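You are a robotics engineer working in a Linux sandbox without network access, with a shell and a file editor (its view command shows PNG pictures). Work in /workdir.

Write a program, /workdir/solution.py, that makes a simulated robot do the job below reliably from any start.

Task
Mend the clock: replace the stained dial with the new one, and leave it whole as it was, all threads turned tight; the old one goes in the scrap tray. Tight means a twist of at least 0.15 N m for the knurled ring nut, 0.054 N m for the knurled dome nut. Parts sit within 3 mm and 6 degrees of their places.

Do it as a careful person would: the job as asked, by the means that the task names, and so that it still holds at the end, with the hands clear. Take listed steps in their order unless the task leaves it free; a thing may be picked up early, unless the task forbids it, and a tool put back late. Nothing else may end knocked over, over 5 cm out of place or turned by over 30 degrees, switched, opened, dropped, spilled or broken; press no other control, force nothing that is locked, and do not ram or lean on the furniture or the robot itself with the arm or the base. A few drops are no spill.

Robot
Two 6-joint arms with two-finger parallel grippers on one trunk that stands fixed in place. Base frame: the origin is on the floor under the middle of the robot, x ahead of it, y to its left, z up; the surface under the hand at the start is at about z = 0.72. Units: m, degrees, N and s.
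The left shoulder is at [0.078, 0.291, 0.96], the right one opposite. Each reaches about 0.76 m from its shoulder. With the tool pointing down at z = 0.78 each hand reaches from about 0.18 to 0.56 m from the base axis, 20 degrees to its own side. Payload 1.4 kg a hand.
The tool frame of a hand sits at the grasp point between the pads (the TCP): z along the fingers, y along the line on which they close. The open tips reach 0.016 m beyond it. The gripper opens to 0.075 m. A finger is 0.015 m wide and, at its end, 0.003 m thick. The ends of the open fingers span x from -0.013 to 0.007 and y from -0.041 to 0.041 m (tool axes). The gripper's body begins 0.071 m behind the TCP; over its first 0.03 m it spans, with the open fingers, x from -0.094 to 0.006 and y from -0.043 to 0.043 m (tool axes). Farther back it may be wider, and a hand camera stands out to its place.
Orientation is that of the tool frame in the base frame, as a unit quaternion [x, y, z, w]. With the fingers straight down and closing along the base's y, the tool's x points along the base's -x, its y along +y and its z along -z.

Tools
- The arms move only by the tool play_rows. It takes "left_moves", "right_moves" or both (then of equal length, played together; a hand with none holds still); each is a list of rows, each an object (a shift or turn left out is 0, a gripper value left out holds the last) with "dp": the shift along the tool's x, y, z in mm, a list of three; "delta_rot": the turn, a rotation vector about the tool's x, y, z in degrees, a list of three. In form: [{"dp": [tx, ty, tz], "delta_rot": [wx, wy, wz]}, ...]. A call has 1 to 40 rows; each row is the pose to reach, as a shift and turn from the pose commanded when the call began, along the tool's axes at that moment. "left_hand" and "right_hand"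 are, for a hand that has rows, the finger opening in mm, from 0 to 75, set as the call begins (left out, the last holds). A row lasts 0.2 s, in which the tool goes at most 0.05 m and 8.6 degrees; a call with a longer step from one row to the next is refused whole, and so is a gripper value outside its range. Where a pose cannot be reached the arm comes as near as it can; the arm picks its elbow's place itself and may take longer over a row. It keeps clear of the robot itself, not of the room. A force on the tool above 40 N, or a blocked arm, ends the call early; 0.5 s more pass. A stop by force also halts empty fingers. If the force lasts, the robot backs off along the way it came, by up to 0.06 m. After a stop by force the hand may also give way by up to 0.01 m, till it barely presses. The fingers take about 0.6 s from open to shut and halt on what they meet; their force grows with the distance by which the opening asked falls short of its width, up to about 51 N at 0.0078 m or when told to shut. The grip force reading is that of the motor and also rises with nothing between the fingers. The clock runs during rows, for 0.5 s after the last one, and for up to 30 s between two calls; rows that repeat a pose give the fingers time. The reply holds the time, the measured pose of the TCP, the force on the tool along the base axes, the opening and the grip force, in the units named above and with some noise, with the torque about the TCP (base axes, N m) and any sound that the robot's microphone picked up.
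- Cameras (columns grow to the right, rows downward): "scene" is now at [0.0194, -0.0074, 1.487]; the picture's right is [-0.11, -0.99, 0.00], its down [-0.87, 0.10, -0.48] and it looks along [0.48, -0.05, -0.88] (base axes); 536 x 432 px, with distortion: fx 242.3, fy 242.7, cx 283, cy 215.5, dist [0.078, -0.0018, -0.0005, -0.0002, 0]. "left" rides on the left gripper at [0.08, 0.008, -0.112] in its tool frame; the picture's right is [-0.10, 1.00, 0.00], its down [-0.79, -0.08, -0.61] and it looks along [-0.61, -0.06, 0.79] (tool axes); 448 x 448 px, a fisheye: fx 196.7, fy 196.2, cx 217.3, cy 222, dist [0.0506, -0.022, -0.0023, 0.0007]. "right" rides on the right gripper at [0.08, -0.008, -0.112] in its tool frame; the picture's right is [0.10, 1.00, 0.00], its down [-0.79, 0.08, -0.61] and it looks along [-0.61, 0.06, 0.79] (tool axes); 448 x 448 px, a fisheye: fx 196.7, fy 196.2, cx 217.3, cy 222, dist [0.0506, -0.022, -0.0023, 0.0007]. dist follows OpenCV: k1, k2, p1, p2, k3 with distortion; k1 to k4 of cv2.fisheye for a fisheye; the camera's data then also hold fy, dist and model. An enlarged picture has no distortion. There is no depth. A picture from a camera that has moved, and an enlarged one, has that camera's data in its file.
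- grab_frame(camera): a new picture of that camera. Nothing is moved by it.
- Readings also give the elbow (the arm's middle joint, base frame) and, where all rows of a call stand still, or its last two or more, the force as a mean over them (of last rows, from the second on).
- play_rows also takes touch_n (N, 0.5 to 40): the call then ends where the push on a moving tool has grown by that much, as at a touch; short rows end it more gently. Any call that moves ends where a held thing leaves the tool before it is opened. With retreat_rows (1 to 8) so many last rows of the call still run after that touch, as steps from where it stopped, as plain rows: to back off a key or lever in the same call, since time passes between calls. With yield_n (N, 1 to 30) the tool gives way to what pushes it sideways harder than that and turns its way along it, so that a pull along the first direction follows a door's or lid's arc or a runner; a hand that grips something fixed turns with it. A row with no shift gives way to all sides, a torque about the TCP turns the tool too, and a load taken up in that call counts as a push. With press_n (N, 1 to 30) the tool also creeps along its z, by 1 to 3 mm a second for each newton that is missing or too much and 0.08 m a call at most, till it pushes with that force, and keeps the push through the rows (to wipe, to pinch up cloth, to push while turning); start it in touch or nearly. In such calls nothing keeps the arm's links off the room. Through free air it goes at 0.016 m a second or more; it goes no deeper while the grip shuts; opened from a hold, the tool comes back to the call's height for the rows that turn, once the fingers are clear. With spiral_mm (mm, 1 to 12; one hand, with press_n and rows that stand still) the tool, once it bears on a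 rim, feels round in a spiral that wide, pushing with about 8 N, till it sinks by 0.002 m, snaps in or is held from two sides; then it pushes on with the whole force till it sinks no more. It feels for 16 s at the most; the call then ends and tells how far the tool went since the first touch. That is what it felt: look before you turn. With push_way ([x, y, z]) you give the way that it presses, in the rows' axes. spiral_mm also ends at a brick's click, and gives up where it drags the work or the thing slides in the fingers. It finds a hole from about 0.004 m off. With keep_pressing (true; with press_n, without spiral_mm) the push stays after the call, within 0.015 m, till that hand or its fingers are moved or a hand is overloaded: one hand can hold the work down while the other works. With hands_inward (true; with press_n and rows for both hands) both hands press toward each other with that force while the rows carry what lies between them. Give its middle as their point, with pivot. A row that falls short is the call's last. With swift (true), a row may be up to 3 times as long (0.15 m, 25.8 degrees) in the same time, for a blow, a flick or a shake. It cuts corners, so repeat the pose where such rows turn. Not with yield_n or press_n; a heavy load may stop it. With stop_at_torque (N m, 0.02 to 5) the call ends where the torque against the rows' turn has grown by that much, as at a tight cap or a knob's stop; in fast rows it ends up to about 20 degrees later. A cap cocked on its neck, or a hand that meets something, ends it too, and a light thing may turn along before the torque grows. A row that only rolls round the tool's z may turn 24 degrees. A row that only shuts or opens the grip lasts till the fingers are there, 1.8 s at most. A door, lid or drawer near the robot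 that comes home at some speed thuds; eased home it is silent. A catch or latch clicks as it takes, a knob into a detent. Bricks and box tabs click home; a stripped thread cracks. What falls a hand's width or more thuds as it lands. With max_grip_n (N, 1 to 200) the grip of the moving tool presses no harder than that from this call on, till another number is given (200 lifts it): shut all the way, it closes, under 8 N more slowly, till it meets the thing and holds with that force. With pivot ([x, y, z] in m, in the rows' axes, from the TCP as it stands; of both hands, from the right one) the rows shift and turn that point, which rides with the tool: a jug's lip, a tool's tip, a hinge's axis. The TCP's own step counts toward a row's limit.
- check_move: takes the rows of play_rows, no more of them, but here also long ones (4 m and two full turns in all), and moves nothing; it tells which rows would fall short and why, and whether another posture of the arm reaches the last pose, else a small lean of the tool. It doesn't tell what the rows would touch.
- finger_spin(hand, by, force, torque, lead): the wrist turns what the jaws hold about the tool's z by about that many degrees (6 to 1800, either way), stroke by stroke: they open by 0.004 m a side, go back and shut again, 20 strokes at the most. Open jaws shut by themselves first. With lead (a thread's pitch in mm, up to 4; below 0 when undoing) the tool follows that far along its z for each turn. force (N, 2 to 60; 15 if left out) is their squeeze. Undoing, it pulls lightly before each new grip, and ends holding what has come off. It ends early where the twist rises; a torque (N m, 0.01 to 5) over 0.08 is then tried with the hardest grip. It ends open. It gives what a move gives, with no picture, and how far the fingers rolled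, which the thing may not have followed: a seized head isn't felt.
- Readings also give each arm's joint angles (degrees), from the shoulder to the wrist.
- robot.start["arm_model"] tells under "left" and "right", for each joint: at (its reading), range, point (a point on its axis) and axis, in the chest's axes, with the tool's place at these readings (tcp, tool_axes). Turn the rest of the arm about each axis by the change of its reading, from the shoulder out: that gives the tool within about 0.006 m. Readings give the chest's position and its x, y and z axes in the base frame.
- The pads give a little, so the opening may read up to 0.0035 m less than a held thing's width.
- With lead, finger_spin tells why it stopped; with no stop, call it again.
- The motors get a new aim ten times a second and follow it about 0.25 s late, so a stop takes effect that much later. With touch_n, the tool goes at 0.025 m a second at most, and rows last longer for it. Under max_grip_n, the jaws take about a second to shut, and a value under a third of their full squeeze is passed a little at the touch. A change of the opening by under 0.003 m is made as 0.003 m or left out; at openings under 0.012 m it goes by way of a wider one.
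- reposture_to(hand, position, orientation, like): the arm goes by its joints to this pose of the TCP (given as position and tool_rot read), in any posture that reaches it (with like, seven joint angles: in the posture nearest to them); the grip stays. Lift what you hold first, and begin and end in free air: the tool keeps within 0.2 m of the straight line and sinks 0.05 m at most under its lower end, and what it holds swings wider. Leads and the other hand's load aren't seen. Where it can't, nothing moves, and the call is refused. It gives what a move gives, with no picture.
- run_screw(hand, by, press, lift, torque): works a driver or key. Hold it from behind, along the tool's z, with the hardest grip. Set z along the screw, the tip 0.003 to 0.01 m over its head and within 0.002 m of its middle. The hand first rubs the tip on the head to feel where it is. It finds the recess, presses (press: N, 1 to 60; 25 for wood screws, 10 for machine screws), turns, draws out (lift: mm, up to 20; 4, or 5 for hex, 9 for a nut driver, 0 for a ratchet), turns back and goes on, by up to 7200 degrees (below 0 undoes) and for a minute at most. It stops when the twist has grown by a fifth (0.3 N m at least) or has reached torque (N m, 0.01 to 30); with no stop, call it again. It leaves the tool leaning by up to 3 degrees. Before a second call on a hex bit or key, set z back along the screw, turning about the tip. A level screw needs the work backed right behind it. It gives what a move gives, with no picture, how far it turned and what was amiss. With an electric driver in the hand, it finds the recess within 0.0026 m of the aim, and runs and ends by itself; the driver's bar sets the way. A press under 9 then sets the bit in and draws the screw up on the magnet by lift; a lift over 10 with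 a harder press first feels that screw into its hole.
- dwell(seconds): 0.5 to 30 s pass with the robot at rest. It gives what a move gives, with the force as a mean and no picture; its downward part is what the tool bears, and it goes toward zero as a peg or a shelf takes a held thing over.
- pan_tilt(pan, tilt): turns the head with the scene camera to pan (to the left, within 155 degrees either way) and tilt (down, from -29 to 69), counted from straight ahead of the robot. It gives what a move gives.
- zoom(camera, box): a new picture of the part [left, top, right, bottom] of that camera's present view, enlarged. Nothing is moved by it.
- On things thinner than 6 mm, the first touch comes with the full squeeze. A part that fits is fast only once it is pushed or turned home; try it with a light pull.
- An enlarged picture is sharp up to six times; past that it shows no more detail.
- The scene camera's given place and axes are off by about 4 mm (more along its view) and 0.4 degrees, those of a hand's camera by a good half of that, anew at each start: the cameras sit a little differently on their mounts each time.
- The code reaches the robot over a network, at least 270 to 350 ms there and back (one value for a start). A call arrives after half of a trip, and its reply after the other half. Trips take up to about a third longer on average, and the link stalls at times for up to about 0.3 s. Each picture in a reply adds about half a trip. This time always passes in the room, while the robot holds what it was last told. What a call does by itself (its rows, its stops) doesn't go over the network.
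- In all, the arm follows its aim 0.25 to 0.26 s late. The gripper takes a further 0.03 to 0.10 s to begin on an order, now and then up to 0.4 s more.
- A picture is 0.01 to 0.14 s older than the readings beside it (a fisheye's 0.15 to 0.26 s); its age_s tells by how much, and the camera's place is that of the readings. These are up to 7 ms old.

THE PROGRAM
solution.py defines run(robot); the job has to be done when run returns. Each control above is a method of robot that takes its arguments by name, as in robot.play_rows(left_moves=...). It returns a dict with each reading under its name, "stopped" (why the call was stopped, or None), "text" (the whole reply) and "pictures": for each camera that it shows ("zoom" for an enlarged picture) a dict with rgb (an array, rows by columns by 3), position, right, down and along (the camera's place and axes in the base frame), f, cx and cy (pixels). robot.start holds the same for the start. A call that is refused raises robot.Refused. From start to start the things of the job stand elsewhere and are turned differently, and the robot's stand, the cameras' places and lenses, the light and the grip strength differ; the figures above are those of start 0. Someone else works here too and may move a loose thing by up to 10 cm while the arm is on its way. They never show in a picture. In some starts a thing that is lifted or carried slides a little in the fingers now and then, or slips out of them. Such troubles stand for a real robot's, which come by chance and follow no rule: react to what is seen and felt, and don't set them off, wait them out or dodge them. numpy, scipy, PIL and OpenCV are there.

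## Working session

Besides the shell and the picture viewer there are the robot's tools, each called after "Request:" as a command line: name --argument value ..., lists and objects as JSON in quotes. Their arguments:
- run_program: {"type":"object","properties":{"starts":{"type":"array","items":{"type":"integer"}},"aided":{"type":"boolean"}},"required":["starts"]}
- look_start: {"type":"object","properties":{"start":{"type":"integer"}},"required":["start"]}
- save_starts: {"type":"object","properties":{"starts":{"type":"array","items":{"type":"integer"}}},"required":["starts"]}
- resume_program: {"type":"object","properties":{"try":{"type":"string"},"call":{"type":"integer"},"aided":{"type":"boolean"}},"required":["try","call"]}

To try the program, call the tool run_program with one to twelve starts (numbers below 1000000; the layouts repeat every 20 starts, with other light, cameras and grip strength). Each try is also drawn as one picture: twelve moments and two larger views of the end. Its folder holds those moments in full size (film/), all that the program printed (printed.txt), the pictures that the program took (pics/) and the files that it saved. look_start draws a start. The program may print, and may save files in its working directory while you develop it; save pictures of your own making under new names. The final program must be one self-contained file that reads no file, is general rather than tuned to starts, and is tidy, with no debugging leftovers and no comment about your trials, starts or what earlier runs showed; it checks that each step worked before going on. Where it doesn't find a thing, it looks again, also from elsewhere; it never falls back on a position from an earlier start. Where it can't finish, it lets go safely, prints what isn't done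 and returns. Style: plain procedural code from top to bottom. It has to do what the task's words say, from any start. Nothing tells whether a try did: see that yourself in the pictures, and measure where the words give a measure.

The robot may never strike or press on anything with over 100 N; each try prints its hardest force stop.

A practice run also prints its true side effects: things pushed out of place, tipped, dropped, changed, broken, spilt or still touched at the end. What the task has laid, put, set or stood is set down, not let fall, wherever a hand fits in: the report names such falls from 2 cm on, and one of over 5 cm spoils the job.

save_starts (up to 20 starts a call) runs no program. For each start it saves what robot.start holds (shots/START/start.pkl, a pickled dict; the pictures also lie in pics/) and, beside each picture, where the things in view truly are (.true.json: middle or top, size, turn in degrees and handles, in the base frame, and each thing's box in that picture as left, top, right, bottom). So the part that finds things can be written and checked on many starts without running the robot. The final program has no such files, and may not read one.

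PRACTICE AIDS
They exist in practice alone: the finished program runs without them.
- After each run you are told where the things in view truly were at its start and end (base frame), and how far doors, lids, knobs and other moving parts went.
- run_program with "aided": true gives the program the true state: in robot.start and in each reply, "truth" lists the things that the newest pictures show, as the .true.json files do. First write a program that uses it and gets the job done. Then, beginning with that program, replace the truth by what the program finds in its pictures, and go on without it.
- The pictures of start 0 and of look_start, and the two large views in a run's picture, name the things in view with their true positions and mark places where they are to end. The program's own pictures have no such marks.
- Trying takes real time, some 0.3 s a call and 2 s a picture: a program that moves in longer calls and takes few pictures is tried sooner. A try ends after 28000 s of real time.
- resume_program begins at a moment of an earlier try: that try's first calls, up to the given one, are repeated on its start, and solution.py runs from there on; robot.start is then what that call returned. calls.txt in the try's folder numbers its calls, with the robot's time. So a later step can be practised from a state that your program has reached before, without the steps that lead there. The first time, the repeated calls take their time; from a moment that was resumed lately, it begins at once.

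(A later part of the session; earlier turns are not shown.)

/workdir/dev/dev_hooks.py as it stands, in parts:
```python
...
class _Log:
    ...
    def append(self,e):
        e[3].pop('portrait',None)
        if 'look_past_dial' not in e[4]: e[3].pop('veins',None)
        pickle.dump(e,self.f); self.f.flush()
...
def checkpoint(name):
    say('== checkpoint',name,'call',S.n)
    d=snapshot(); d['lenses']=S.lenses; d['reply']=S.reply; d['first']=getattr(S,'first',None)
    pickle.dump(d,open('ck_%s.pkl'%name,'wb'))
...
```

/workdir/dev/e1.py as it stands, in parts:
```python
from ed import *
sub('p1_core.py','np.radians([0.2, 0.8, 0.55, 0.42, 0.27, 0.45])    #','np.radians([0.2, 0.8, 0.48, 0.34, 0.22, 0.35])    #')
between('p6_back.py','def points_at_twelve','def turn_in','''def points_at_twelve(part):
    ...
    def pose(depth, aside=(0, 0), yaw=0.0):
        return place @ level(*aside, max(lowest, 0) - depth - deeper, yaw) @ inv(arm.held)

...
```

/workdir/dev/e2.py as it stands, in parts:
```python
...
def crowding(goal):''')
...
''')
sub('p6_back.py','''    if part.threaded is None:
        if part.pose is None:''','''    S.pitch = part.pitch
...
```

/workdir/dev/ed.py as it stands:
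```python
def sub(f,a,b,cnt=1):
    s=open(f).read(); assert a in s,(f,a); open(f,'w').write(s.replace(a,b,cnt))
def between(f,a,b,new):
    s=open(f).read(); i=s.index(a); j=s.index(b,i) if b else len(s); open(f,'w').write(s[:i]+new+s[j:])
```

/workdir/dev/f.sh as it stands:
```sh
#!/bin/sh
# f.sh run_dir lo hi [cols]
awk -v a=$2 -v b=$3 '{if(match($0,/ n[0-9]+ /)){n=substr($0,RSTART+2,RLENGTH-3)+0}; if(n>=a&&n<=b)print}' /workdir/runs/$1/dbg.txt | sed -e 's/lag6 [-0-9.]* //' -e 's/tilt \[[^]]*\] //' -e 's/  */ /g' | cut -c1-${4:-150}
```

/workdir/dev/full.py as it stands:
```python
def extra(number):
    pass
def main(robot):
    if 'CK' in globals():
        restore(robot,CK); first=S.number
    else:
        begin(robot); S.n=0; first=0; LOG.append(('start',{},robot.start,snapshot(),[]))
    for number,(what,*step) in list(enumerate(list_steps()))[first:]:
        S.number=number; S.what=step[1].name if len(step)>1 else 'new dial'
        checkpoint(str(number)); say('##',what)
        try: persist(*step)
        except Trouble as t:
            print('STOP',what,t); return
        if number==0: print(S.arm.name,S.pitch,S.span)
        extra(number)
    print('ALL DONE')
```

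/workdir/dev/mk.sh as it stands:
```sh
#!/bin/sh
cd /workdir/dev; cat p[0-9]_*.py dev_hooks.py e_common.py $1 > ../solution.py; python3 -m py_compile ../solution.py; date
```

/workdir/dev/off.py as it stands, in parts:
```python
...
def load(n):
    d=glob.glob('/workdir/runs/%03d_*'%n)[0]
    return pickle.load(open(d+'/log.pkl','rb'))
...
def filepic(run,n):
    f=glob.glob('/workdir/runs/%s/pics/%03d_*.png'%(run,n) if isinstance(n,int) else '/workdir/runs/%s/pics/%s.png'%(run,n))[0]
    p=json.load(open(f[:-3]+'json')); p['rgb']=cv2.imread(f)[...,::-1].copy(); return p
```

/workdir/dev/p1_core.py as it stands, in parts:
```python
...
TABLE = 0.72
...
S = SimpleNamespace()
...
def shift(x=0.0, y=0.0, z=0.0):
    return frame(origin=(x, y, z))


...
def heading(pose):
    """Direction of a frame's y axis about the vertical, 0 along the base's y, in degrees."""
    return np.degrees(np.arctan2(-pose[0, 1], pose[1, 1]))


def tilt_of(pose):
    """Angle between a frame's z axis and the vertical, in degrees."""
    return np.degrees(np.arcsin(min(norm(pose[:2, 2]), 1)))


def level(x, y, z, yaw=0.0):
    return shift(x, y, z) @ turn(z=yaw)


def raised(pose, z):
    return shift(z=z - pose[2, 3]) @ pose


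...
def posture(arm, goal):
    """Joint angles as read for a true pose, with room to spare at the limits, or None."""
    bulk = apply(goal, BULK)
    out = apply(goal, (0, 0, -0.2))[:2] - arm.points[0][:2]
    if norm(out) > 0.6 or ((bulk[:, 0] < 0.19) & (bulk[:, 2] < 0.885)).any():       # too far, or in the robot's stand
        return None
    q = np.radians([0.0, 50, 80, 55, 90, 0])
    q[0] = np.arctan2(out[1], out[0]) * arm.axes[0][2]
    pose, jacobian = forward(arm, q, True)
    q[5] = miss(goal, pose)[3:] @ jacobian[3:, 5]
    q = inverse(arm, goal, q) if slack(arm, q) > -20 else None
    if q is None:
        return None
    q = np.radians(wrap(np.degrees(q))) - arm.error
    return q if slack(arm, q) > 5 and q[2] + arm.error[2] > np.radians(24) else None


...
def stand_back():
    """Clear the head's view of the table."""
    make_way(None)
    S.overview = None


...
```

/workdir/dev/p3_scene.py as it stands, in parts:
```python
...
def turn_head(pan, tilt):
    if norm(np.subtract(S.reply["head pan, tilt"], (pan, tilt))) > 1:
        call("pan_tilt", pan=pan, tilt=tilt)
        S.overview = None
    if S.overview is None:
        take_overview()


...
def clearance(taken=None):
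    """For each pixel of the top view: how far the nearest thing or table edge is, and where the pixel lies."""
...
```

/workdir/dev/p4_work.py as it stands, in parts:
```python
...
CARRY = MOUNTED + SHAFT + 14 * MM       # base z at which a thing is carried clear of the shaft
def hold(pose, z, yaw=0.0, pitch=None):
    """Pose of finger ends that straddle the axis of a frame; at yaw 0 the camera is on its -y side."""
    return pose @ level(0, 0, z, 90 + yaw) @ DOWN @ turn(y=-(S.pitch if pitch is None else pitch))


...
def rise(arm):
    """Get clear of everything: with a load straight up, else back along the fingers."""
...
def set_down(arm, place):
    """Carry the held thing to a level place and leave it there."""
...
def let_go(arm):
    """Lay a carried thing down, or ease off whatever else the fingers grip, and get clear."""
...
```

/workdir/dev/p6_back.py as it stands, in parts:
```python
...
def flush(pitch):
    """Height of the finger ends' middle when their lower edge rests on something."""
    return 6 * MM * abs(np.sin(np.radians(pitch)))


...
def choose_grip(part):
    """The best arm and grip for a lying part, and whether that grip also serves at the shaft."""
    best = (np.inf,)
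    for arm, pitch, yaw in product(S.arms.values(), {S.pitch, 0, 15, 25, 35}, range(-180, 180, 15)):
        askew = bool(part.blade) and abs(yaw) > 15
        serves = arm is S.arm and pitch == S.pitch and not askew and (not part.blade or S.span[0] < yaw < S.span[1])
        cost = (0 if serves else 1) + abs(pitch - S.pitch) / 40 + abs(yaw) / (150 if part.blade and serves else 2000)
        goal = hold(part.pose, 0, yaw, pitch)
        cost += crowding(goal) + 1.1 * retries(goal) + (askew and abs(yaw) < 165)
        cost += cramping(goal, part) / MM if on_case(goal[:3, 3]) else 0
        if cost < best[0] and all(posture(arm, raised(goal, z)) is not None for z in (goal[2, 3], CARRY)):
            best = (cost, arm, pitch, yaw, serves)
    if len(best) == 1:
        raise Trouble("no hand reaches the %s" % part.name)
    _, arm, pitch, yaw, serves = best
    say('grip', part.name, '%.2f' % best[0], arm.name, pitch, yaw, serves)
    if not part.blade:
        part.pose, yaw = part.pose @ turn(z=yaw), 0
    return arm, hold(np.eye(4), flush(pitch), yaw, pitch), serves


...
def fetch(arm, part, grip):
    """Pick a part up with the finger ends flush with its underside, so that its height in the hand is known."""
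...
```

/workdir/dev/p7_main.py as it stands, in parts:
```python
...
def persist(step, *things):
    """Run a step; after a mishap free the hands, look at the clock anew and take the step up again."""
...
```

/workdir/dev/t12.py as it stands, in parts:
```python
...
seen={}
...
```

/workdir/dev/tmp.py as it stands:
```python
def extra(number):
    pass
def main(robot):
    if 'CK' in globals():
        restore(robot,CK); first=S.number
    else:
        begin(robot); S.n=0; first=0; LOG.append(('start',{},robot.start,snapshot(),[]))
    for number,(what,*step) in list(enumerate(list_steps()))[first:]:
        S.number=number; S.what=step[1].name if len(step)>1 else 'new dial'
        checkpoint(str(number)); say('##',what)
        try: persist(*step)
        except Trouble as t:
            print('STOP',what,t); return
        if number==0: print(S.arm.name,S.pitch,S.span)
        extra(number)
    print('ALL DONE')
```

View /workdir/pics/a.png

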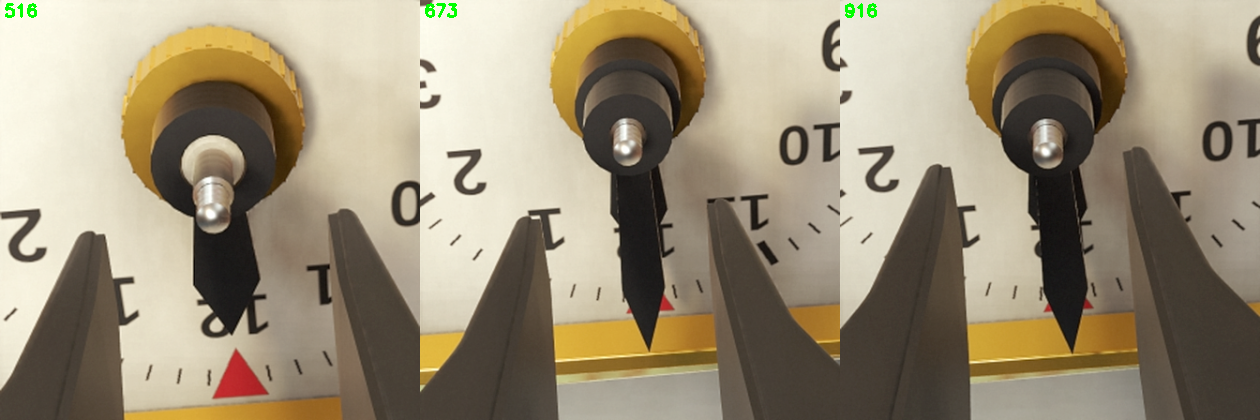

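```bash
cd /workdir/dev; ls ../runs/037_start40 ../runs/037_start40/pics | head -40 | tr '\n' ' '; df -h /workdir | tail -1; python3 - <<'E'
from ed import *
between('t12.py',"    f=open(seen[k][:-8]","    old=","""    fs=sorted(glob.glob(seen[k][:-8]+'pics/*scene.png'))
    fs=[f for f in fs if int(f.split('/')[-1].split('_')[0])<=S.n]
    S.overview=filepic(seen[k].split('/')[3],fs[-1].split('/')[-1][:-4])
""")
E
python3 t12.py
```

```text
../runs/037_start40: ck_0.pkl ck_1.pkl ck_2.pkl ck_3.pkl dbg.txt pics printed.txt solution.py  ../runs/037_start40/pics: 000_left.json 000_left.png 000_right.json 000_right.png 000_scene.json 000_scene.png 005_scene.json 005_scene.png 006_zoom.json 006_zoom.png 007_scene.json 007_scene.png 008_zoom.json 008_zoom.png 009_zoom.json 009_zoom.png 010_zoom.json 010_zoom.png 013_zoom.json 013_zoom.png 015_zoom.json 015_zoom.png 016_zoom.json 016_zoom.png 019_zoom.json 019_zoom.png 021_zoom.json 021_zoom.png 023_zoom.json /dev/vda        252G  8.6G   73G  11% /
0 left [0.48 0.03] [10, 14] old x [0.38 0.33 0.42 0.36] new [ 0.02 -0.13] [ 0.08 -0.13] [-0.05 -0.14] [ 0.13 -0.05] x [0.38 0.33 0.42 0.36] [0, -45, 0, 0]
1 right [ 0.43 -0.04] [0, 2] old x [0.29 0.31 0.29 0.4 ] new [ 0.13 -0.09] [ 0.13 -0.03] [ 0.07 -0.13] [ 0.18 -0.07] x [0.34 0.4  0.3  0.36] [0, 0, 45, 0]
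2 right [ 0.41 -0.09] [0, 0] old x [0.28 0.29 0.28 0.34] new [ 0.13 -0.08] [ 0.13 -0.02] [ 0.03 -0.13] [ 0.19 -0.07] x [0.33 0.39 0.28 0.34] [0, 0, 90, 0]
3 left [0.47 0.06] [0, 6] old x [0.34 0.34 0.34 0.44] new [-0.04 -0.13] [-0.1  -0.13] [ 0.02 -0.13] [-0.13 -0.03] x [0.34 0.34 0.34 0.44] [0, 0, 0, 0]
4 right [ 0.32 -0.09] [0, 0] old x [0.29 0.34 0.25 0.28] new [0.12 0.01] [ 0.13 -0.05] [-0.13  0.01] [-0.12 -0.05] x [0.33 0.27 0.33 0.27] [0, -90, 0, 90]
5 right [ 0.33 -0.09] [0, 0] old x [0.28 0.34 0.26 0.24] new [0.12 0.  ] [ 0.13 -0.06] [0.11 0.05] [-0.12 -0.05] x [0.33 0.27 0.38 0.27] [0, -90, 0, 90]
6 right [ 0.38 -0.14] [0, 0] old x [0.28 0.35 0.25 0.3 ] new [ 0.13 -0.05] [0.12 0.01] [-0.13  0.02] [ 0.12 -0.1 ] x [0.33 0.39 0.4  0.27] [0, 0, 0, 90]
7 right [ 0.42 -0.03] [0, 2] old x [0.28 0.3  0.28 0.38] new [ 0.13 -0.08] [ 0.12 -0.02] [ 0.19 -0.08] [ 0.09 -0.12] x [0.34 0.4  0.33 0.29] [0, 0, 0, 45]
8 right [ 0.42 -0.04] [0, 2] old x [0.29 0.3  0.28 0.38] new [ 0.13 -0.09] [ 0.13 -0.03] [ 0.19 -0.07] [ 0.08 -0.13] x [0.33 0.39 0.35 0.29] [0, 0, 0, 45]
9 right [ 0.42 -0.04] [0, 2] old x [0.29 0.3  0.29 0.4 ] new [ 0.13 -0.09] [ 0.13 -0.03] [ 0.19 -0.07] [ 0.05 -0.13] x [0.33 0.39 0.35 0.29] [0, 0, 0, 45]
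10 left [0.48 0.04] [6, 14] old x [0.37 0.33 0.42 0.36] new [ 0.02 -0.13] [ 0.08 -0.13] [-0.04 -0.14] [ 0.13 -0.05] x [0.37 0.33 0.42 0.36] [0, -45, 0, 0]
11 right [ 0.43 -0.04] [0, 0] old x [0.3  0.32 0.3  0.42] new [ 0.13 -0.09] [ 0.13 -0.03] [ 0.06 -0.13] [ 0.18 -0.07] x [0.34 0.4  0.3  0.37] [0, 0, 45, 0]
12 right [ 0.43 -0.05] [0, 2] old x [0.29 0.31 0.29 0.4 ] new [ 0.13 -0.1 ] [ 0.13 -0.03] [ 0.05 -0.13] [ 0.18 -0.06] x [0.33 0.4  0.29 0.37] [0, 0, 45, 0]
13 right [ 0.43 -0.04] [0, 0] old x [0.3  0.31 0.3  0.4 ] new [ 0.13 -0.09] [ 0.13 -0.03] [ 0.05 -0.13] [ 0.18 -0.06] x [0.34 0.4  0.3  0.37] [0, 0, 45, 0]
14 right [ 0.47 -0.14] [0, 2] old x [0.34 0.34 0.34 0.45] new [ 0.03 -0.13] [ 0.09 -0.13] [-0.04 -0.13] [ 0.13 -0.02] x [0.34 0.34 0.34 0.45] [0, -45, 0, 0]
15 right [ 0.42 -0.05] [0, 0] old x [0.28 0.3  0.28 0.39] new [ 0.13 -0.08] [ 0.13 -0.02] [ 0.19 -0.09] [ 0.1  -0.13] x [0.34 0.4  0.33 0.29] [0, 0, 0, 45]
16 right [ 0.37 -0.09] [0, 0] old x [0.28 0.34 0.24 0.24] new [ 0.13 -0.04] [0.12 0.01] [-0.13 -0.03] [ 0.13 -0.11] x [0.33 0.39 0.34 0.27] [0, 0, 0, 90]
17 left [0.46 0.07] [4, 10] old x [0.33 0.34 0.33 0.42] new [-0.04 -0.13] [-0.1  -0.12] [ 0.02 -0.13] [-0.14 -0.04] x [0.33 0.34 0.33 0.42] [0, 0, 0, 0]
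18 right [ 0.47 -0.03] [2, 10] old x [0.33 0.35 0.33 0.43] new [ 0.04 -0.13] [ 0.1  -0.12] [-0.02 -0.13] [ 0.13 -0.03] x [0.33 0.35 0.33 0.43] [0, 0, 0, 0]
19 right [ 0.31 -0.14] [0, 0] old x [0.28 0.34 0.24 0.28] new [0.13 0.02] [ 0.13 -0.04] [-0.12 -0.01] [ 0.16 -0.08] x [0.33 0.27 0.3  0.24] [0, -90, -45, 90]
```

View /workdir/pics/a.png

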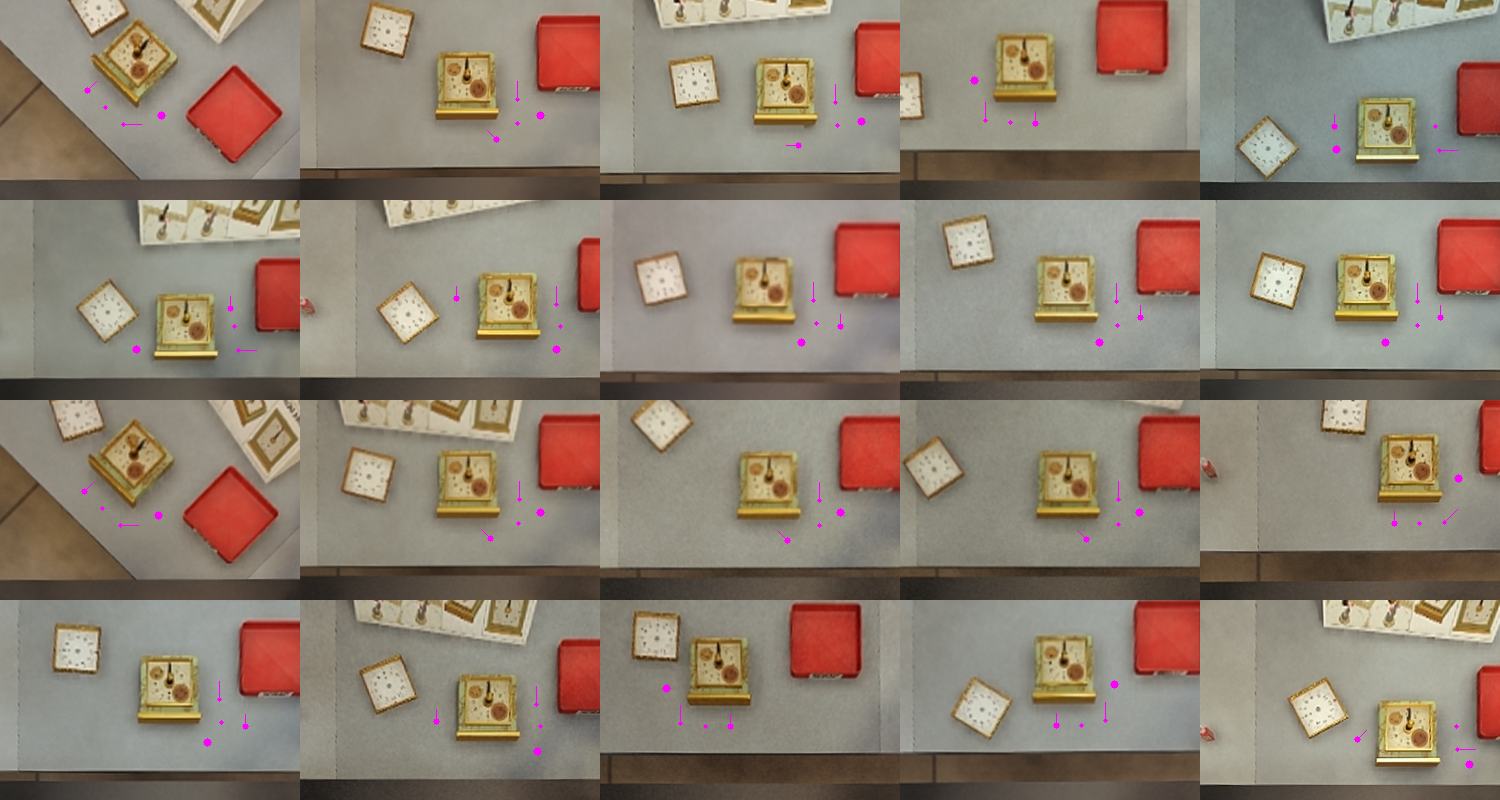

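```bash
cd /workdir/dev; python3 - <<'E'
from ed import *
sub('p6_back.py','{S.pitch, 0, 15, 25, 35}','{S.pitch, -35, -20, 0, 15, 25, 35}')
E
cat > t13.py <<'E'
from off import *
say=lambda *a:None
for run in ('039_start104','039_start106'):
    vars(S).clear(); vars(S).update(pickle.load(open('/workdir/runs/%s/ck_1.pkl'%run,'rb')))
    for part in S.parts[:2]:
        for y in (0.05,-0.1,-0.2,-0.3):
            out=[]
            for x in (0.18,0.19,0.2,0.21,0.22,0.24):
                part.pose=level(x,y,TABLE,-90)
                try:
                    arm,grip,serves=choose_grip(part); g=part.pose@grip
                    out.append('%s %d/%d c%.1f'%(arm.name[0],tilt_of(g),heading(g),crowding(g)))
                except Trouble: out.append('-')
            print(run,part.name,y,out,flush=True)
        part.pose=None
E
time python3 t13.py
```

```text
grip dome nut 1.88 left -35 0 False
grip dome nut 1.88 left -35 0 False
grip dome nut 1.88 left -35 0 False
grip dome nut 0.04 right 0 75 True
039_start104 dome nut 0.05 ['-', '-', 'l 35/0 c0.0', 'l 35/0 c0.0', 'l 35/0 c0.0', 'r 0/75 c0.0']
grip dome nut 9.68 right -35 0 False
grip dome nut 9.68 right -35 -30 False
grip dome nut 8.86 right -35 -75 False
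grip dome nut 6.04 right 0 75 True
039_start104 dome nut -0.1 ['-', '-', 'r 35/0 c7.8', 'r 35/-29 c7.8', 'r 34/-75 c7.0', 'r 0/75 c6.0']
grip dome nut 5.82 right -35 0 False
grip dome nut 2.91 right -35 -30 False
grip dome nut 2.18 right -35 -75 False
grip dome nut 0.04 right 0 -75 True
039_start104 dome nut -0.2 ['-', '-', 'r 35/0 c3.9', 'r 35/-29 c1.0', 'r 34/-75 c0.3', 'r 0/-75 c0.0']
grip dome nut 7.66 right -35 0 False
grip dome nut 5.70 right -35 30 False
grip dome nut 1.90 right -35 45 False
grip dome nut 0.04 right 0 -75 True
039_start104 dome nut -0.3 ['-', '-', 'r 35/0 c5.8', 'r 35/29 c3.8', 'r 35/45 c0.0', 'r 0/-75 c0.0']
grip minute hand 1.88 left -35 0 False
grip minute hand 1.88 left -35 0 False
grip minute hand 1.88 left -35 0 False
grip minute hand 1.50 left -20 0 False
039_start104 minute hand 0.05 ['-', '-', 'l 35/0 c0.0', 'l 35/0 c0.0', 'l 35/0 c0.0', 'l 19/0 c0.0']
grip minute hand 9.68 right -35 0 False
grip minute hand 10.09 right -35 -15 False
grip minute hand 9.47 right -35 0 False
grip minute hand 8.04 left 0 -75 False
039_start104 minute hand -0.1 ['-', '-', 'r 35/0 c7.8', 'r 35/-14 c8.2', 'r 35/0 c7.6', 'l 0/-74 c6.0']
grip minute hand 5.82 right -35 0 False
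grip minute hand 3.91 right -35 -30 False
grip minute hand 3.18 right -35 -75 False
grip minute hand 2.04 right 0 -75 False
039_start104 minute hand -0.2 ['-', '-', 'r 35/0 c3.9', 'r 35/-29 c1.0', 'r 35/-74 c0.3', 'r 0/-74 c0.0']
grip minute hand 7.66 right -35 0 False
grip minute hand 6.70 right -35 30 False
grip minute hand 2.90 right -35 45 False
grip minute hand 1.50 right -20 0 False
039_start104 minute hand -0.3 ['-', '-', 'r 35/0 c5.8', 'r 35/29 c3.8', 'r 35/45 c0.0', 'r 19/0 c0.0']
grip dome nut 1.88 left -35 0 False
grip dome nut 1.88 left -35 0 False
grip dome nut 1.88 left -35 0 False
grip dome nut 0.04 right 0 75 True
039_start106 dome nut 0.05 ['-', '-', 'l 35/0 c0.0', 'l 35/0 c0.0', 'l 35/0 c0.0', 'r 0/75 c0.0']
grip dome nut 7.88 right -35 0 False
grip dome nut 5.38 left -35 30 False
grip dome nut 1.90 left -35 45 False
grip dome nut 0.04 right 0 75 True
039_start106 dome nut -0.1 ['-', '-', 'r 35/0 c6.0', 'l 35/29 c3.5', 'l 35/45 c0.0', 'r 0/75 c0.0']
grip dome nut 7.88 right -35 0 False
grip dome nut 2.19 right -35 -30 False
grip dome nut 1.90 right -35 -45 False
grip dome nut 0.04 right 0 -75 True
039_start106 dome nut -0.2 ['-', '-', 'r 35/0 c6.0', 'r 35/-29 c0.3', 'r 35/-45 c0.0', 'r 0/-75 c0.0']
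grip dome nut 1.88 right -35 0 False
grip dome nut 1.88 right -35 0 False
grip dome nut 1.88 right -35 0 False
grip dome nut 0.04 right 0 -75 True
039_start106 dome nut -0.3 ['-', '-', 'r 35/0 c0.0', 'r 35/0 c0.0', 'r 35/0 c0.0', 'r 0/-75 c0.0']
grip minute hand 1.88 left -35 0 False
grip minute hand 1.88 left -35 0 False
grip minute hand 1.88 left -35 0 False
grip minute hand 1.50 left -20 0 False
039_start106 minute hand 0.05 ['-', '-', 'l 35/0 c0.0', 'l 35/0 c0.0', 'l 35/0 c0.0', 'l 19/0 c0.0']
grip minute hand 7.88 right -35 0 False
grip minute hand 6.38 left -35 30 False
grip minute hand 2.90 left -35 45 False
grip minute hand 1.96 left 35 -165 False
039_start106 minute hand -0.1 ['-', '-', 'r 35/0 c6.0', 'l 35/29 c3.5', 'l 35/45 c0.0', 'l 35/-165 c0.0']
grip minute hand 7.88 right -35 0 False
grip minute hand 3.19 right -35 -30 False
grip minute hand 2.90 right -35 -45 False
grip minute hand 2.04 right 0 -75 False
039_start106 minute hand -0.2 ['-', '-', 'r 35/0 c6.0', 'r 35/-29 c0.3', 'r 35/-44 c0.0', 'r 0/-74 c0.0']
grip minute hand 1.88 right -35 0 False
grip minute hand 1.88 right -35 0 False
grip minute hand 1.88 right -35 0 False
grip minute hand 1.50 right -20 0 False
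039_start106 minute hand -0.3 ['-', '-', 'r 35/0 c0.0', 'r 35/0 c0.0', 'r 35/0 c0.0', 'r 19/0 c0.0']
real	0m6.240s
user	0m5.773s
sys	0m0.084s
```

```bash
cd /workdir/dev; python3 - <<'E'
from ed import *
sub('p1_core.py','(bulk[:, 0] < 0.19)','(bulk[:, 0] < 0.18)')
E
cat x_drop.py; cat > x_near.py <<'E'
class Fin(Exception): pass
def misplace(part):
    stand_back(); turn_head(*S.gaze)
    room,points=clearance(); old=part.pose; spot=part.spot
    for x in np.arange(0.195,0.34,0.01):
        for dy in (0,0.02,-0.02,0.04,-0.04,0.06,-0.06):
            to=shift(x-old[0,3],dy)@old
            if norm(to[:2,3]-old[:2,3])>0.135: continue
            if room.flat[norm(points-to[:3,3]-(0.02,0,0),axis=2).argmin()]<0.015: continue
            if any(p is not part and p.pose is not None and norm(TRUE.get(p.name,p.pose)[:2,3]-to[:2,3])<0.06 for p in S.parts): continue
            for pitch,yaw in product((0,-20,-35),sorted(range(-180,180,15),key=abs)):
                if part.blade and 15<abs(yaw)<90: continue
                grip=hold(np.eye(4),flush(pitch),yaw,pitch)
                if all(posture(S.arm,raised(p,z)@grip) is not None for p in (old,to) for z in (TABLE,CARRY)) and crowding(old@grip)+crowding(to@grip)<1:
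                    fetch(S.arm,part,grip); set_down(S.arm,to); rise(S.arm); part.pose=old; TRUE[part.name]=to
                    print('misplaced',part.name,old[:2,3],to[:2,3],pitch,yaw); return
    print('no misplace',part.name)
TRUE={}
def extra(number):
    if number==2:
        for part in S.parts[:2]:
            S.what=part.name
            try: misplace(part)
            except Trouble as t: print('misplace failed',t); let_go(S.arm)
        checkpoint('near')
        for part in S.parts[1::-1]:
            S.what=part.name; say('## back',part.name); persist(put_back,part); print('back',part.name,S.n)
        stand_back(); raise Fin()
E
cat full.py x_near.py > tmp.py; ./mk.sh tmp.py
```

```text
# practice only: open the fingers somewhere along a carry
_play=play
INJ=SimpleNamespace(done=set(),left=None,rng=None,first=0)
def play(arm,path,gap=None,**o):
    if INJ.rng is None:
        INJ.rng=np.random.default_rng(int(abs(S.robot.start['left_position'][0]+7*S.robot.start['right_position'][1])*1e6+S.robot.start['pictures']['scene']['rgb'].sum())+SEED)
        INJ.first=INJ.rng.choice(FIRST); print('inject from step',INJ.first)
    names=[f.name for f in traceback.extract_stack()]
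    if arm.held is not None and S.number>=INJ.first and S.number not in INJ.done and names[-2]=='travel' and 'let_go' not in names and S.number in ONLY:
        INJ.done.add(S.number)
        k=INJ.rng.integers(2,len(path))
        _play(arm,path[:k],gap,**o); _play(arm,[arm.want]*3,arm.gap+12*MM); _play(arm,[arm.want]*5,0)
        t=[t for t in S.reply.get('truth',[]) if (S.what if S.number!=5 else 'stained dial') in t['name'] and 'centre' in t]
        at=(apply(inv(S.clock)@where(arm),arm.held[:3,3])/MM).round(0)
        print('DROP',S.number,S.n,at,[((apply(inv(S.clock),t['centre'])/MM).round(0),t['tilt']) for t in t])
        raise Trouble('dropped')
    return _play(arm,path,gap,**o)
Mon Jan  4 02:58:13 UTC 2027
```

Request:
run_program --starts '[104,106,103,119]' --aided true

```text
start 104: the program ran to its end; ended at 568 s after 237 calls; force stops 0; side effects: none; picture: runs/040_start104/film.png
truly, at the start (base frame, m): new dial middle [0.275, 0.202, 0.727], turned 134.0 degrees; knurled ring nut middle [0.32, -0.09, 0.757], turned -90.0 degrees; hour hand middle [0.332, -0.09, 0.765], turned -90.0 degrees; minute hand middle [0.339, -0.09, 0.774], turned -90.0 degrees; knurled dome nut middle [0.32, -0.09, 0.784], turned -90.0 degrees; stained dial middle [0.32, -0.09, 0.757], turned -90.0 degrees; scrap tray top [0.39, -0.35, 0.724], turned -90.0 degrees; scrap tray middle [0.39, -0.35, 0.734], turned -90.0 degrees; onyx clock case middle [0.314, -0.09, 0.752], turned -90.0 degrees; round gem middle [0.32, -0.56, 0.726], turned -90.0 degrees; leaflet middle [0.667, -0.14, 0.853], turned -80.0 degrees; small round gem middle [0.32, -0.63, 0.726], turned -90.0 degrees; rose attar vial middle [0.31, 0.395, 0.75], turned -78.0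 degrees; square gem middle [0.39, -0.63, 0.726], turned -110.0 degrees; drop gem middle [0.248, -0.629, 0.726], turned 60.0 degrees
truly, at the end (base frame, m): new dial middle [0.275, 0.202, 0.727], turned 134.0 degrees; knurled ring nut middle [0.319, -0.091, 0.757], turned -90.0 degrees; hour hand middle [0.33, -0.091, 0.765], turned -90.0 degrees; minute hand middle [0.338, -0.091, 0.774], turned -90.0 degrees; knurled dome nut middle [0.319, -0.091, 0.784], turned 13.0 degrees; stained dial middle [0.319, -0.091, 0.757], turned -90.0 degrees; scrap tray top [0.39, -0.35, 0.724], turned -90.0 degrees; rose attar vial middle [0.31, 0.395, 0.75], turned -78.0 degrees; khus attar vial middle [0.26, 0.475, 0.75], turned -55.0 degrees; jasmine attar vial middle [0.39, 0.475, 0.75], turned -110.0 degrees; scrap tray middle [0.39, -0.35, 0.734], turned -90.0 degrees; round gem middle [0.32, -0.56, 0.726], turned -90.0 degrees; drop gem middle [0.248, -0.629, 0.726], turned 60.0 degrees; small round gem middle [0.32, -0.63, 0.726], turned -90.0 degrees; square gem middle [0.39, -0.63, 0.726], turned -110.0 degrees; attar gift stand middle [0.34, 0.655, 0.732], turned -90.0 degrees
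right 0 (-72, 150)
no misplace dome nut
no misplace minute hand
back minute hand 127
back dome nut 236
EXC Fin()

start 106: the program ran to its end; ended at 745 s after 338 calls; force stops 0; side effects: none; picture: runs/040_start106/film.png
truly, at the start (base frame, m): new dial middle [0.351, 0.104, 0.727], turned -52.0 degrees; knurled ring nut middle [0.37, -0.14, 0.757], turned -90.0 degrees; hour hand middle [0.382, -0.14, 0.765], turned -90.0 degrees; minute hand middle [0.389, -0.14, 0.774], turned -90.0 degrees; knurled dome nut middle [0.37, -0.14, 0.784], turned -90.0 degrees; stained dial middle [0.37, -0.14, 0.757], turned -90.0 degrees; scrap tray top [0.44, -0.4, 0.724], turned -90.0 degrees; onyx clock case middle [0.364, -0.14, 0.752], turned -90.0 degrees; scrap tray middle [0.44, -0.4, 0.734], turned -90.0 degrees; rose attar vial middle [0.36, 0.345, 0.75], turned -78.0 degrees; round gem middle [0.37, -0.61, 0.726], turned -90.0 degrees; leaflet middle [0.699, -0.038, 0.853], turned -79.0 degrees
truly, at the end (base frame, m): new dial middle [0.351, 0.104, 0.727], turned -52.0 degrees; knurled ring nut middle [0.369, -0.141, 0.757], turned -90.0 degrees; hour hand middle [0.381, -0.14, 0.765], turned -90.0 degrees; minute hand middle [0.388, -0.14, 0.774], turned -89.0 degrees; knurled dome nut middle [0.369, -0.141, 0.784], turned 18.0 degrees; stained dial middle [0.369, -0.141, 0.757], turned -90.0 degrees; scrap tray top [0.44, -0.4, 0.724], turned -90.0 degrees; khus attar vial middle [0.31, 0.425, 0.75], turned -55.0 degrees; rose attar vial middle [0.36, 0.345, 0.75], turned -78.0 degrees; jasmine attar vial middle [0.44, 0.425, 0.75], turned -110.0 degrees; scrap tray middle [0.44, -0.4, 0.734], turned -90.0 degrees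; attar gift stand middle [0.39, 0.605, 0.732], turned -90.0 degrees; round gem middle [0.37, -0.61, 0.726], turned -90.0 degrees; onyx clock case middle [0.363, -0.141, 0.752], turned -90.0 degrees; drop gem middle [0.298, -0.679, 0.726], turned 60.0 degrees; small round gem middle [0.37, -0.68, 0.726], turned -90.0 degrees
right 0 (-84, 138)
no misplace dome nut
misplaced minute hand [ 0.38 -0.27] [ 0.26 -0.27] 0 -90
Mishap: the minute hand is not where it was.
back minute hand 239
back dome nut 337
EXC Fin()

start 103: the program ran to its end; ended at 823 s after 509 calls; force stops 0; side effects: clock nut on the floor; picture: runs/040_start103/film.png
truly, at the start (base frame, m): new dial middle [0.397, 0.371, 0.727], turned -177.0 degrees; stained dial middle [0.47, 0.06, 0.757], turned -90.0 degrees; scrap tray top [0.54, -0.2, 0.724], turned -90.0 degrees; onyx clock case middle [0.464, 0.06, 0.752], turned -90.0 degrees; scrap tray middle [0.54, -0.2, 0.734], turned -90.0 degrees; round gem middle [0.47, -0.41, 0.726], turned -90.0 degrees; rose attar vial middle [0.46, 0.545, 0.75], turned -78.0 degrees
truly, at the end (base frame, m): new dial middle [0.397, 0.371, 0.727], turned -177.0 degrees; knurled ring nut middle [0.47, 0.061, 0.757], turned -90.0 degrees; hour hand middle [0.481, 0.061, 0.765], turned -90.0 degrees; minute hand middle [0.489, 0.061, 0.774], turned -90.0 degrees; stained dial middle [0.47, 0.061, 0.757], turned -90.0 degrees; scrap tray top [0.54, -0.2, 0.724], turned -90.0 degrees; onyx clock case middle [0.464, 0.061, 0.752], turned -90.0 degrees; drop gem middle [0.398, -0.479, 0.726], turned 60.0 degrees; scrap tray middle [0.54, -0.2, 0.734], turned -90.0 degrees; round gem middle [0.47, -0.41, 0.726], turned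 -90.0 degrees; small round gem middle [0.47, -0.48, 0.726], turned -90.0 degrees; square gem middle [0.54, -0.48, 0.726], turned -110.0 degrees; leaflet middle [0.826, 0.133, 0.853], turned -91.0 degrees; necklace setting block middle [0.47, -0.68, 0.736], turned -90.0 degrees
left 0 (-138, 78)
misplaced dome nut [0.34 0.1 ] [0.28 0.08] 0 -90
misplace failed the minute hand is not where it was
back minute hand 263
Mishap: the dome nut is not where it was.
Mishap: the dome nut is not between the fingers.
Mishap: the dome nut is not between the fingers.
Mishap: the dome nut is not between the fingers.
Mishap: the dome nut is not between the fingers.
Mishap: the dome nut is not between the fingers.
Mishap: the dome nut is not between the fingers.
EXC Trouble('too many mishaps')

start 119: the program ran to its end; ended at 564 s after 218 calls; force stops 0; side effects: none; picture: runs/040_start119/film.png
truly, at the start (base frame, m): new dial middle [0.38, 0.078, 0.727], turned -151.0 degrees; knurled ring nut middle [0.32, -0.14, 0.757], turned -90.0 degrees; hour hand middle [0.332, -0.14, 0.765], turned -90.0 degrees; minute hand middle [0.339, -0.14, 0.774], turned -90.0 degrees; knurled dome nut middle [0.32, -0.14, 0.784], turned -90.0 degrees; stained dial middle [0.32, -0.14, 0.757], turned -90.0 degrees; scrap tray top [0.39, -0.4, 0.724], turned -90.0 degrees; onyx clock case middle [0.314, -0.14, 0.752], turned -90.0 degrees; scrap tray middle [0.39, -0.4, 0.734], turned -90.0 degrees; rose attar vial middle [0.31, 0.345, 0.75], turned -78.0 degrees; leaflet middle [0.661, -0.154, 0.853], turned -96.0 degrees; round gem middle [0.32, -0.61, 0.726], turned -90.0 degrees
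truly, at the end (base frame, m): new dial middle [0.38, 0.078, 0.727], turned -151.0 degrees; knurled ring nut middle [0.32, -0.14, 0.757], turned -90.0 degrees; hour hand middle [0.331, -0.14, 0.765], turned -90.0 degrees; minute hand middle [0.339, -0.14, 0.774], turned -90.0 degrees; knurled dome nut middle [0.32, -0.14, 0.784], turned 74.0 degrees; stained dial middle [0.32, -0.14, 0.757], turned -90.0 degrees; scrap tray top [0.39, -0.4, 0.724], turned -90.0 degrees; khus attar vial middle [0.26, 0.425, 0.75], turned -55.0 degrees; rose attar vial middle [0.31, 0.345, 0.75], turned -78.0 degrees; jasmine attar vial middle [0.39, 0.425, 0.75], turned -110.0 degrees; scrap tray middle [0.39, -0.4, 0.734], turned -90.0 degrees; round gem middle [0.32, -0.61, 0.726], turned -90.0 degrees; attar gift stand middle [0.34, 0.605, 0.732], turned -90.0 degrees; onyx clock case middle [0.314, -0.14, 0.752], turned -90.0 degrees; drop gem middle [0.248, -0.679, 0.726], turned 60.0 degrees; small round gem middle [0.32, -0.68, 0.726], turned -90.0 degrees
right 0 (-84, 144)
no misplace dome nut
no misplace minute hand
back minute hand 136
back dome nut 217
EXC Fin()
```

```bash
cd /workdir; grep -n "MISHAP\|^== \|^## " runs/040_start103/dbg.txt | tr '\n' ';'; echo; dev/f.sh 040_start103 112 175 170 | grep -v "^home\|look n" | head -60
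```

```text
1:== checkpoint 0 call 0;2:## find the things;10:== checkpoint 1 call 14;11:## take the dome nut off;87:== checkpoint 2 call 107;88:## take the minute hand off;143:== checkpoint near call 208;144:## back minute hand;188:## back dome nut;192:MISHAP 266 the dome nut is not where it was;218:MISHAP 304 the dome nut is not between the fingers;252:MISHAP 351 the dome nut is not between the fingers;281:MISHAP 393 the dome nut is not between the fingers;304:MISHAP 429 the dome nut is not between the fingers;331:MISHAP 469 the dome nut is not between the fingers;352:MISHAP 503 the dome nut is not between the fingers;
pull n117 t240 [ 0.3 -0.6 21.8] gap 11.5 F [-3.6, 1.1, -5.8] T 0.01 8 20.0 [0.464, 0.061] yaw -90.0 tilt 0 z 0.72
pull n118 t242 [-0.1 -0.6 22.3] gap 11.5 F [-1.5, 1.4, -6.2] T 0.03 12 20.0 [0.464, 0.061] yaw -90.0 tilt 0 z 0.72
pull n119 t243 [ 0.2 -1. 22.4] gap 11.5 F [-3.7, 2.2, -6.8] T 0.03 16 20.0 [0.464, 0.061] yaw -90.0 tilt 0 z 0.72
pull n120 t244 [-0.8 -1.1 23. ] gap 11.5 F [-3.9, 1.3, -10.0] T 0.03 20 20.0 [0.464, 0.061] yaw -90.0 tilt 0 z 0.72
land n132 t267 [30.2 -2.1 -0.5] gap 0.0 F [-4.0, -1.5, 2.0] T 0.03 7
holder n134 t271 [ 32.6 -5.5 -10. ] gap 0.0 F [1.6, -0.1, 21.3] T 0.02 [0.464, 0.061] yaw -90.0 tilt 0 z 0.72
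pull n146 t288 [-0.5 0.5 20.4] gap 11.5 F [-1.5, 1.5, -2.1] T 0.01 8 18.5 [0.464, 0.061] yaw -90.0 tilt 0 z 0.72
pull n147 t289 [-0.6 -0.2 20.9] gap 11.5 F [-3.7, 2.3, -5.6] T 0.00 12 18.5 [0.464, 0.061] yaw -90.0 tilt 0 z 0.72
pull n148 t291 [-0.6 -0.1 21.2] gap 11.5 F [-0.8, -0.3, -5.9] T 0.02 16 18.5 [0.464, 0.061] yaw -90.0 tilt 0 z 0.72
pull n149 t292 [-1.4 -0.5 21.3] gap 11.5 F [-1.4, 0.1, -5.2] T 0.01 20 18.5 [0.464, 0.061] yaw -90.0 tilt 0 z 0.72
 [150 play_rows] ['heard: pop']
pull n150 t293 [-1.1 -0.8 36.8] gap 11.5 F [0.3, -0.1, -1.0] T 0.03 24 18.5 [0.464, 0.061] yaw -90.0 tilt 0 z 0.72
holder n150 t293 [ 32.7 -5.8 -10.2] gap 0.0 F [1.5, -0.2, 22.6] T 0.03 [0.464, 0.061] yaw -90.0 tilt 0 z 0.72
land n160 t321 [-107.7 -125.8 -32.3] gap 11.5 F [-1.6, 0.5, 7.5] T 0.04 7
down n161 t323 [-108. -125.5 -31.2] gap 11.5 F [1.4, -1.8, 2.2] T 0.02 lag6 -0.0
 see minute hand n164 0.67 [-2.1 -2.34] -0.5 like 0
parked n164 t327 [-104. -121.3 -4.7] gap 25.5 F [-0.5, 0.6, -0.3] T 0.03 [0.363, 0.168] yaw -90.0 tilt 0 z 0.72
 see dome nut n169 0.62 [2.37 2.98] -0.0 like 0
 see dome nut n172 0.62 [ 0.07 -0.8 ] 0.0 like 0
land n174 t346 [ -40.6 -134.1 -32.4] gap 31.8 F [-2.7, 1.4, 9.1] T 0.02 7
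```

```bash
cd /workdir; dev/f.sh 040_start103 263 310 170 | grep -v "^home\|look n" | head -40
```

```text
 see minute hand n263 0.51 [ 1.03 -1.47] 2.0 like 0
## back dome nut
grip dome nut 0.00 left 0 0 True
grip dome nut 0.00 left 0 0 True
 see dome nut n266 0.03 [13.29 31.27] -0.0 like 0
MISHAP 266 the dome nut is not where it was
 ticks 54 (0, 0)
 dial n273 border -0.00 stains 0.04 [400.72 369.52 722.87] tilt 0.2
 ticks 55 (0, 0)
 dial n274 border 0.30 stains 0.34 [472.5 59.3 754.56] tilt 0.2
 tile dome nut n277 0.26 [453. 6. 753.]
 tile dome nut n278 0.50 [403. 319. 720.]
 tile dome nut n279 0.56 [454. 323. 720.]
 tile dome nut n280 0.53 [411. 134. 720.]
 tile dome nut n281 0.51 [549. 128. 720.]
 tile dome nut n282 0.13 [ 244. -170. 720.]
 tile dome nut n283 0.57 [ 469. -128. 720.]
 tile dome nut n285 0.52 [212. 34. 720.]
 tile dome nut n287 0.56 [208. 137. 720.]
 tile dome nut n289 0.56 [404. -21. 720.]
 tile dome nut n291 0.55 [398. 130. 720.]
MISHAP 304 the dome nut is not between the fingers
land n305 t544 [-0.5 0.3 25.7] gap 3.2 F [-0.5, -0.1, 2.6] T 0.09 3
 [307 play_rows] ["left hand out of reach, approached as far as the arm can: row 1 (row 1: the arm can't take that pose from this posture; short by 0.0 m and 3.0 degrees"
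 ticks 54 (0, 0)
```

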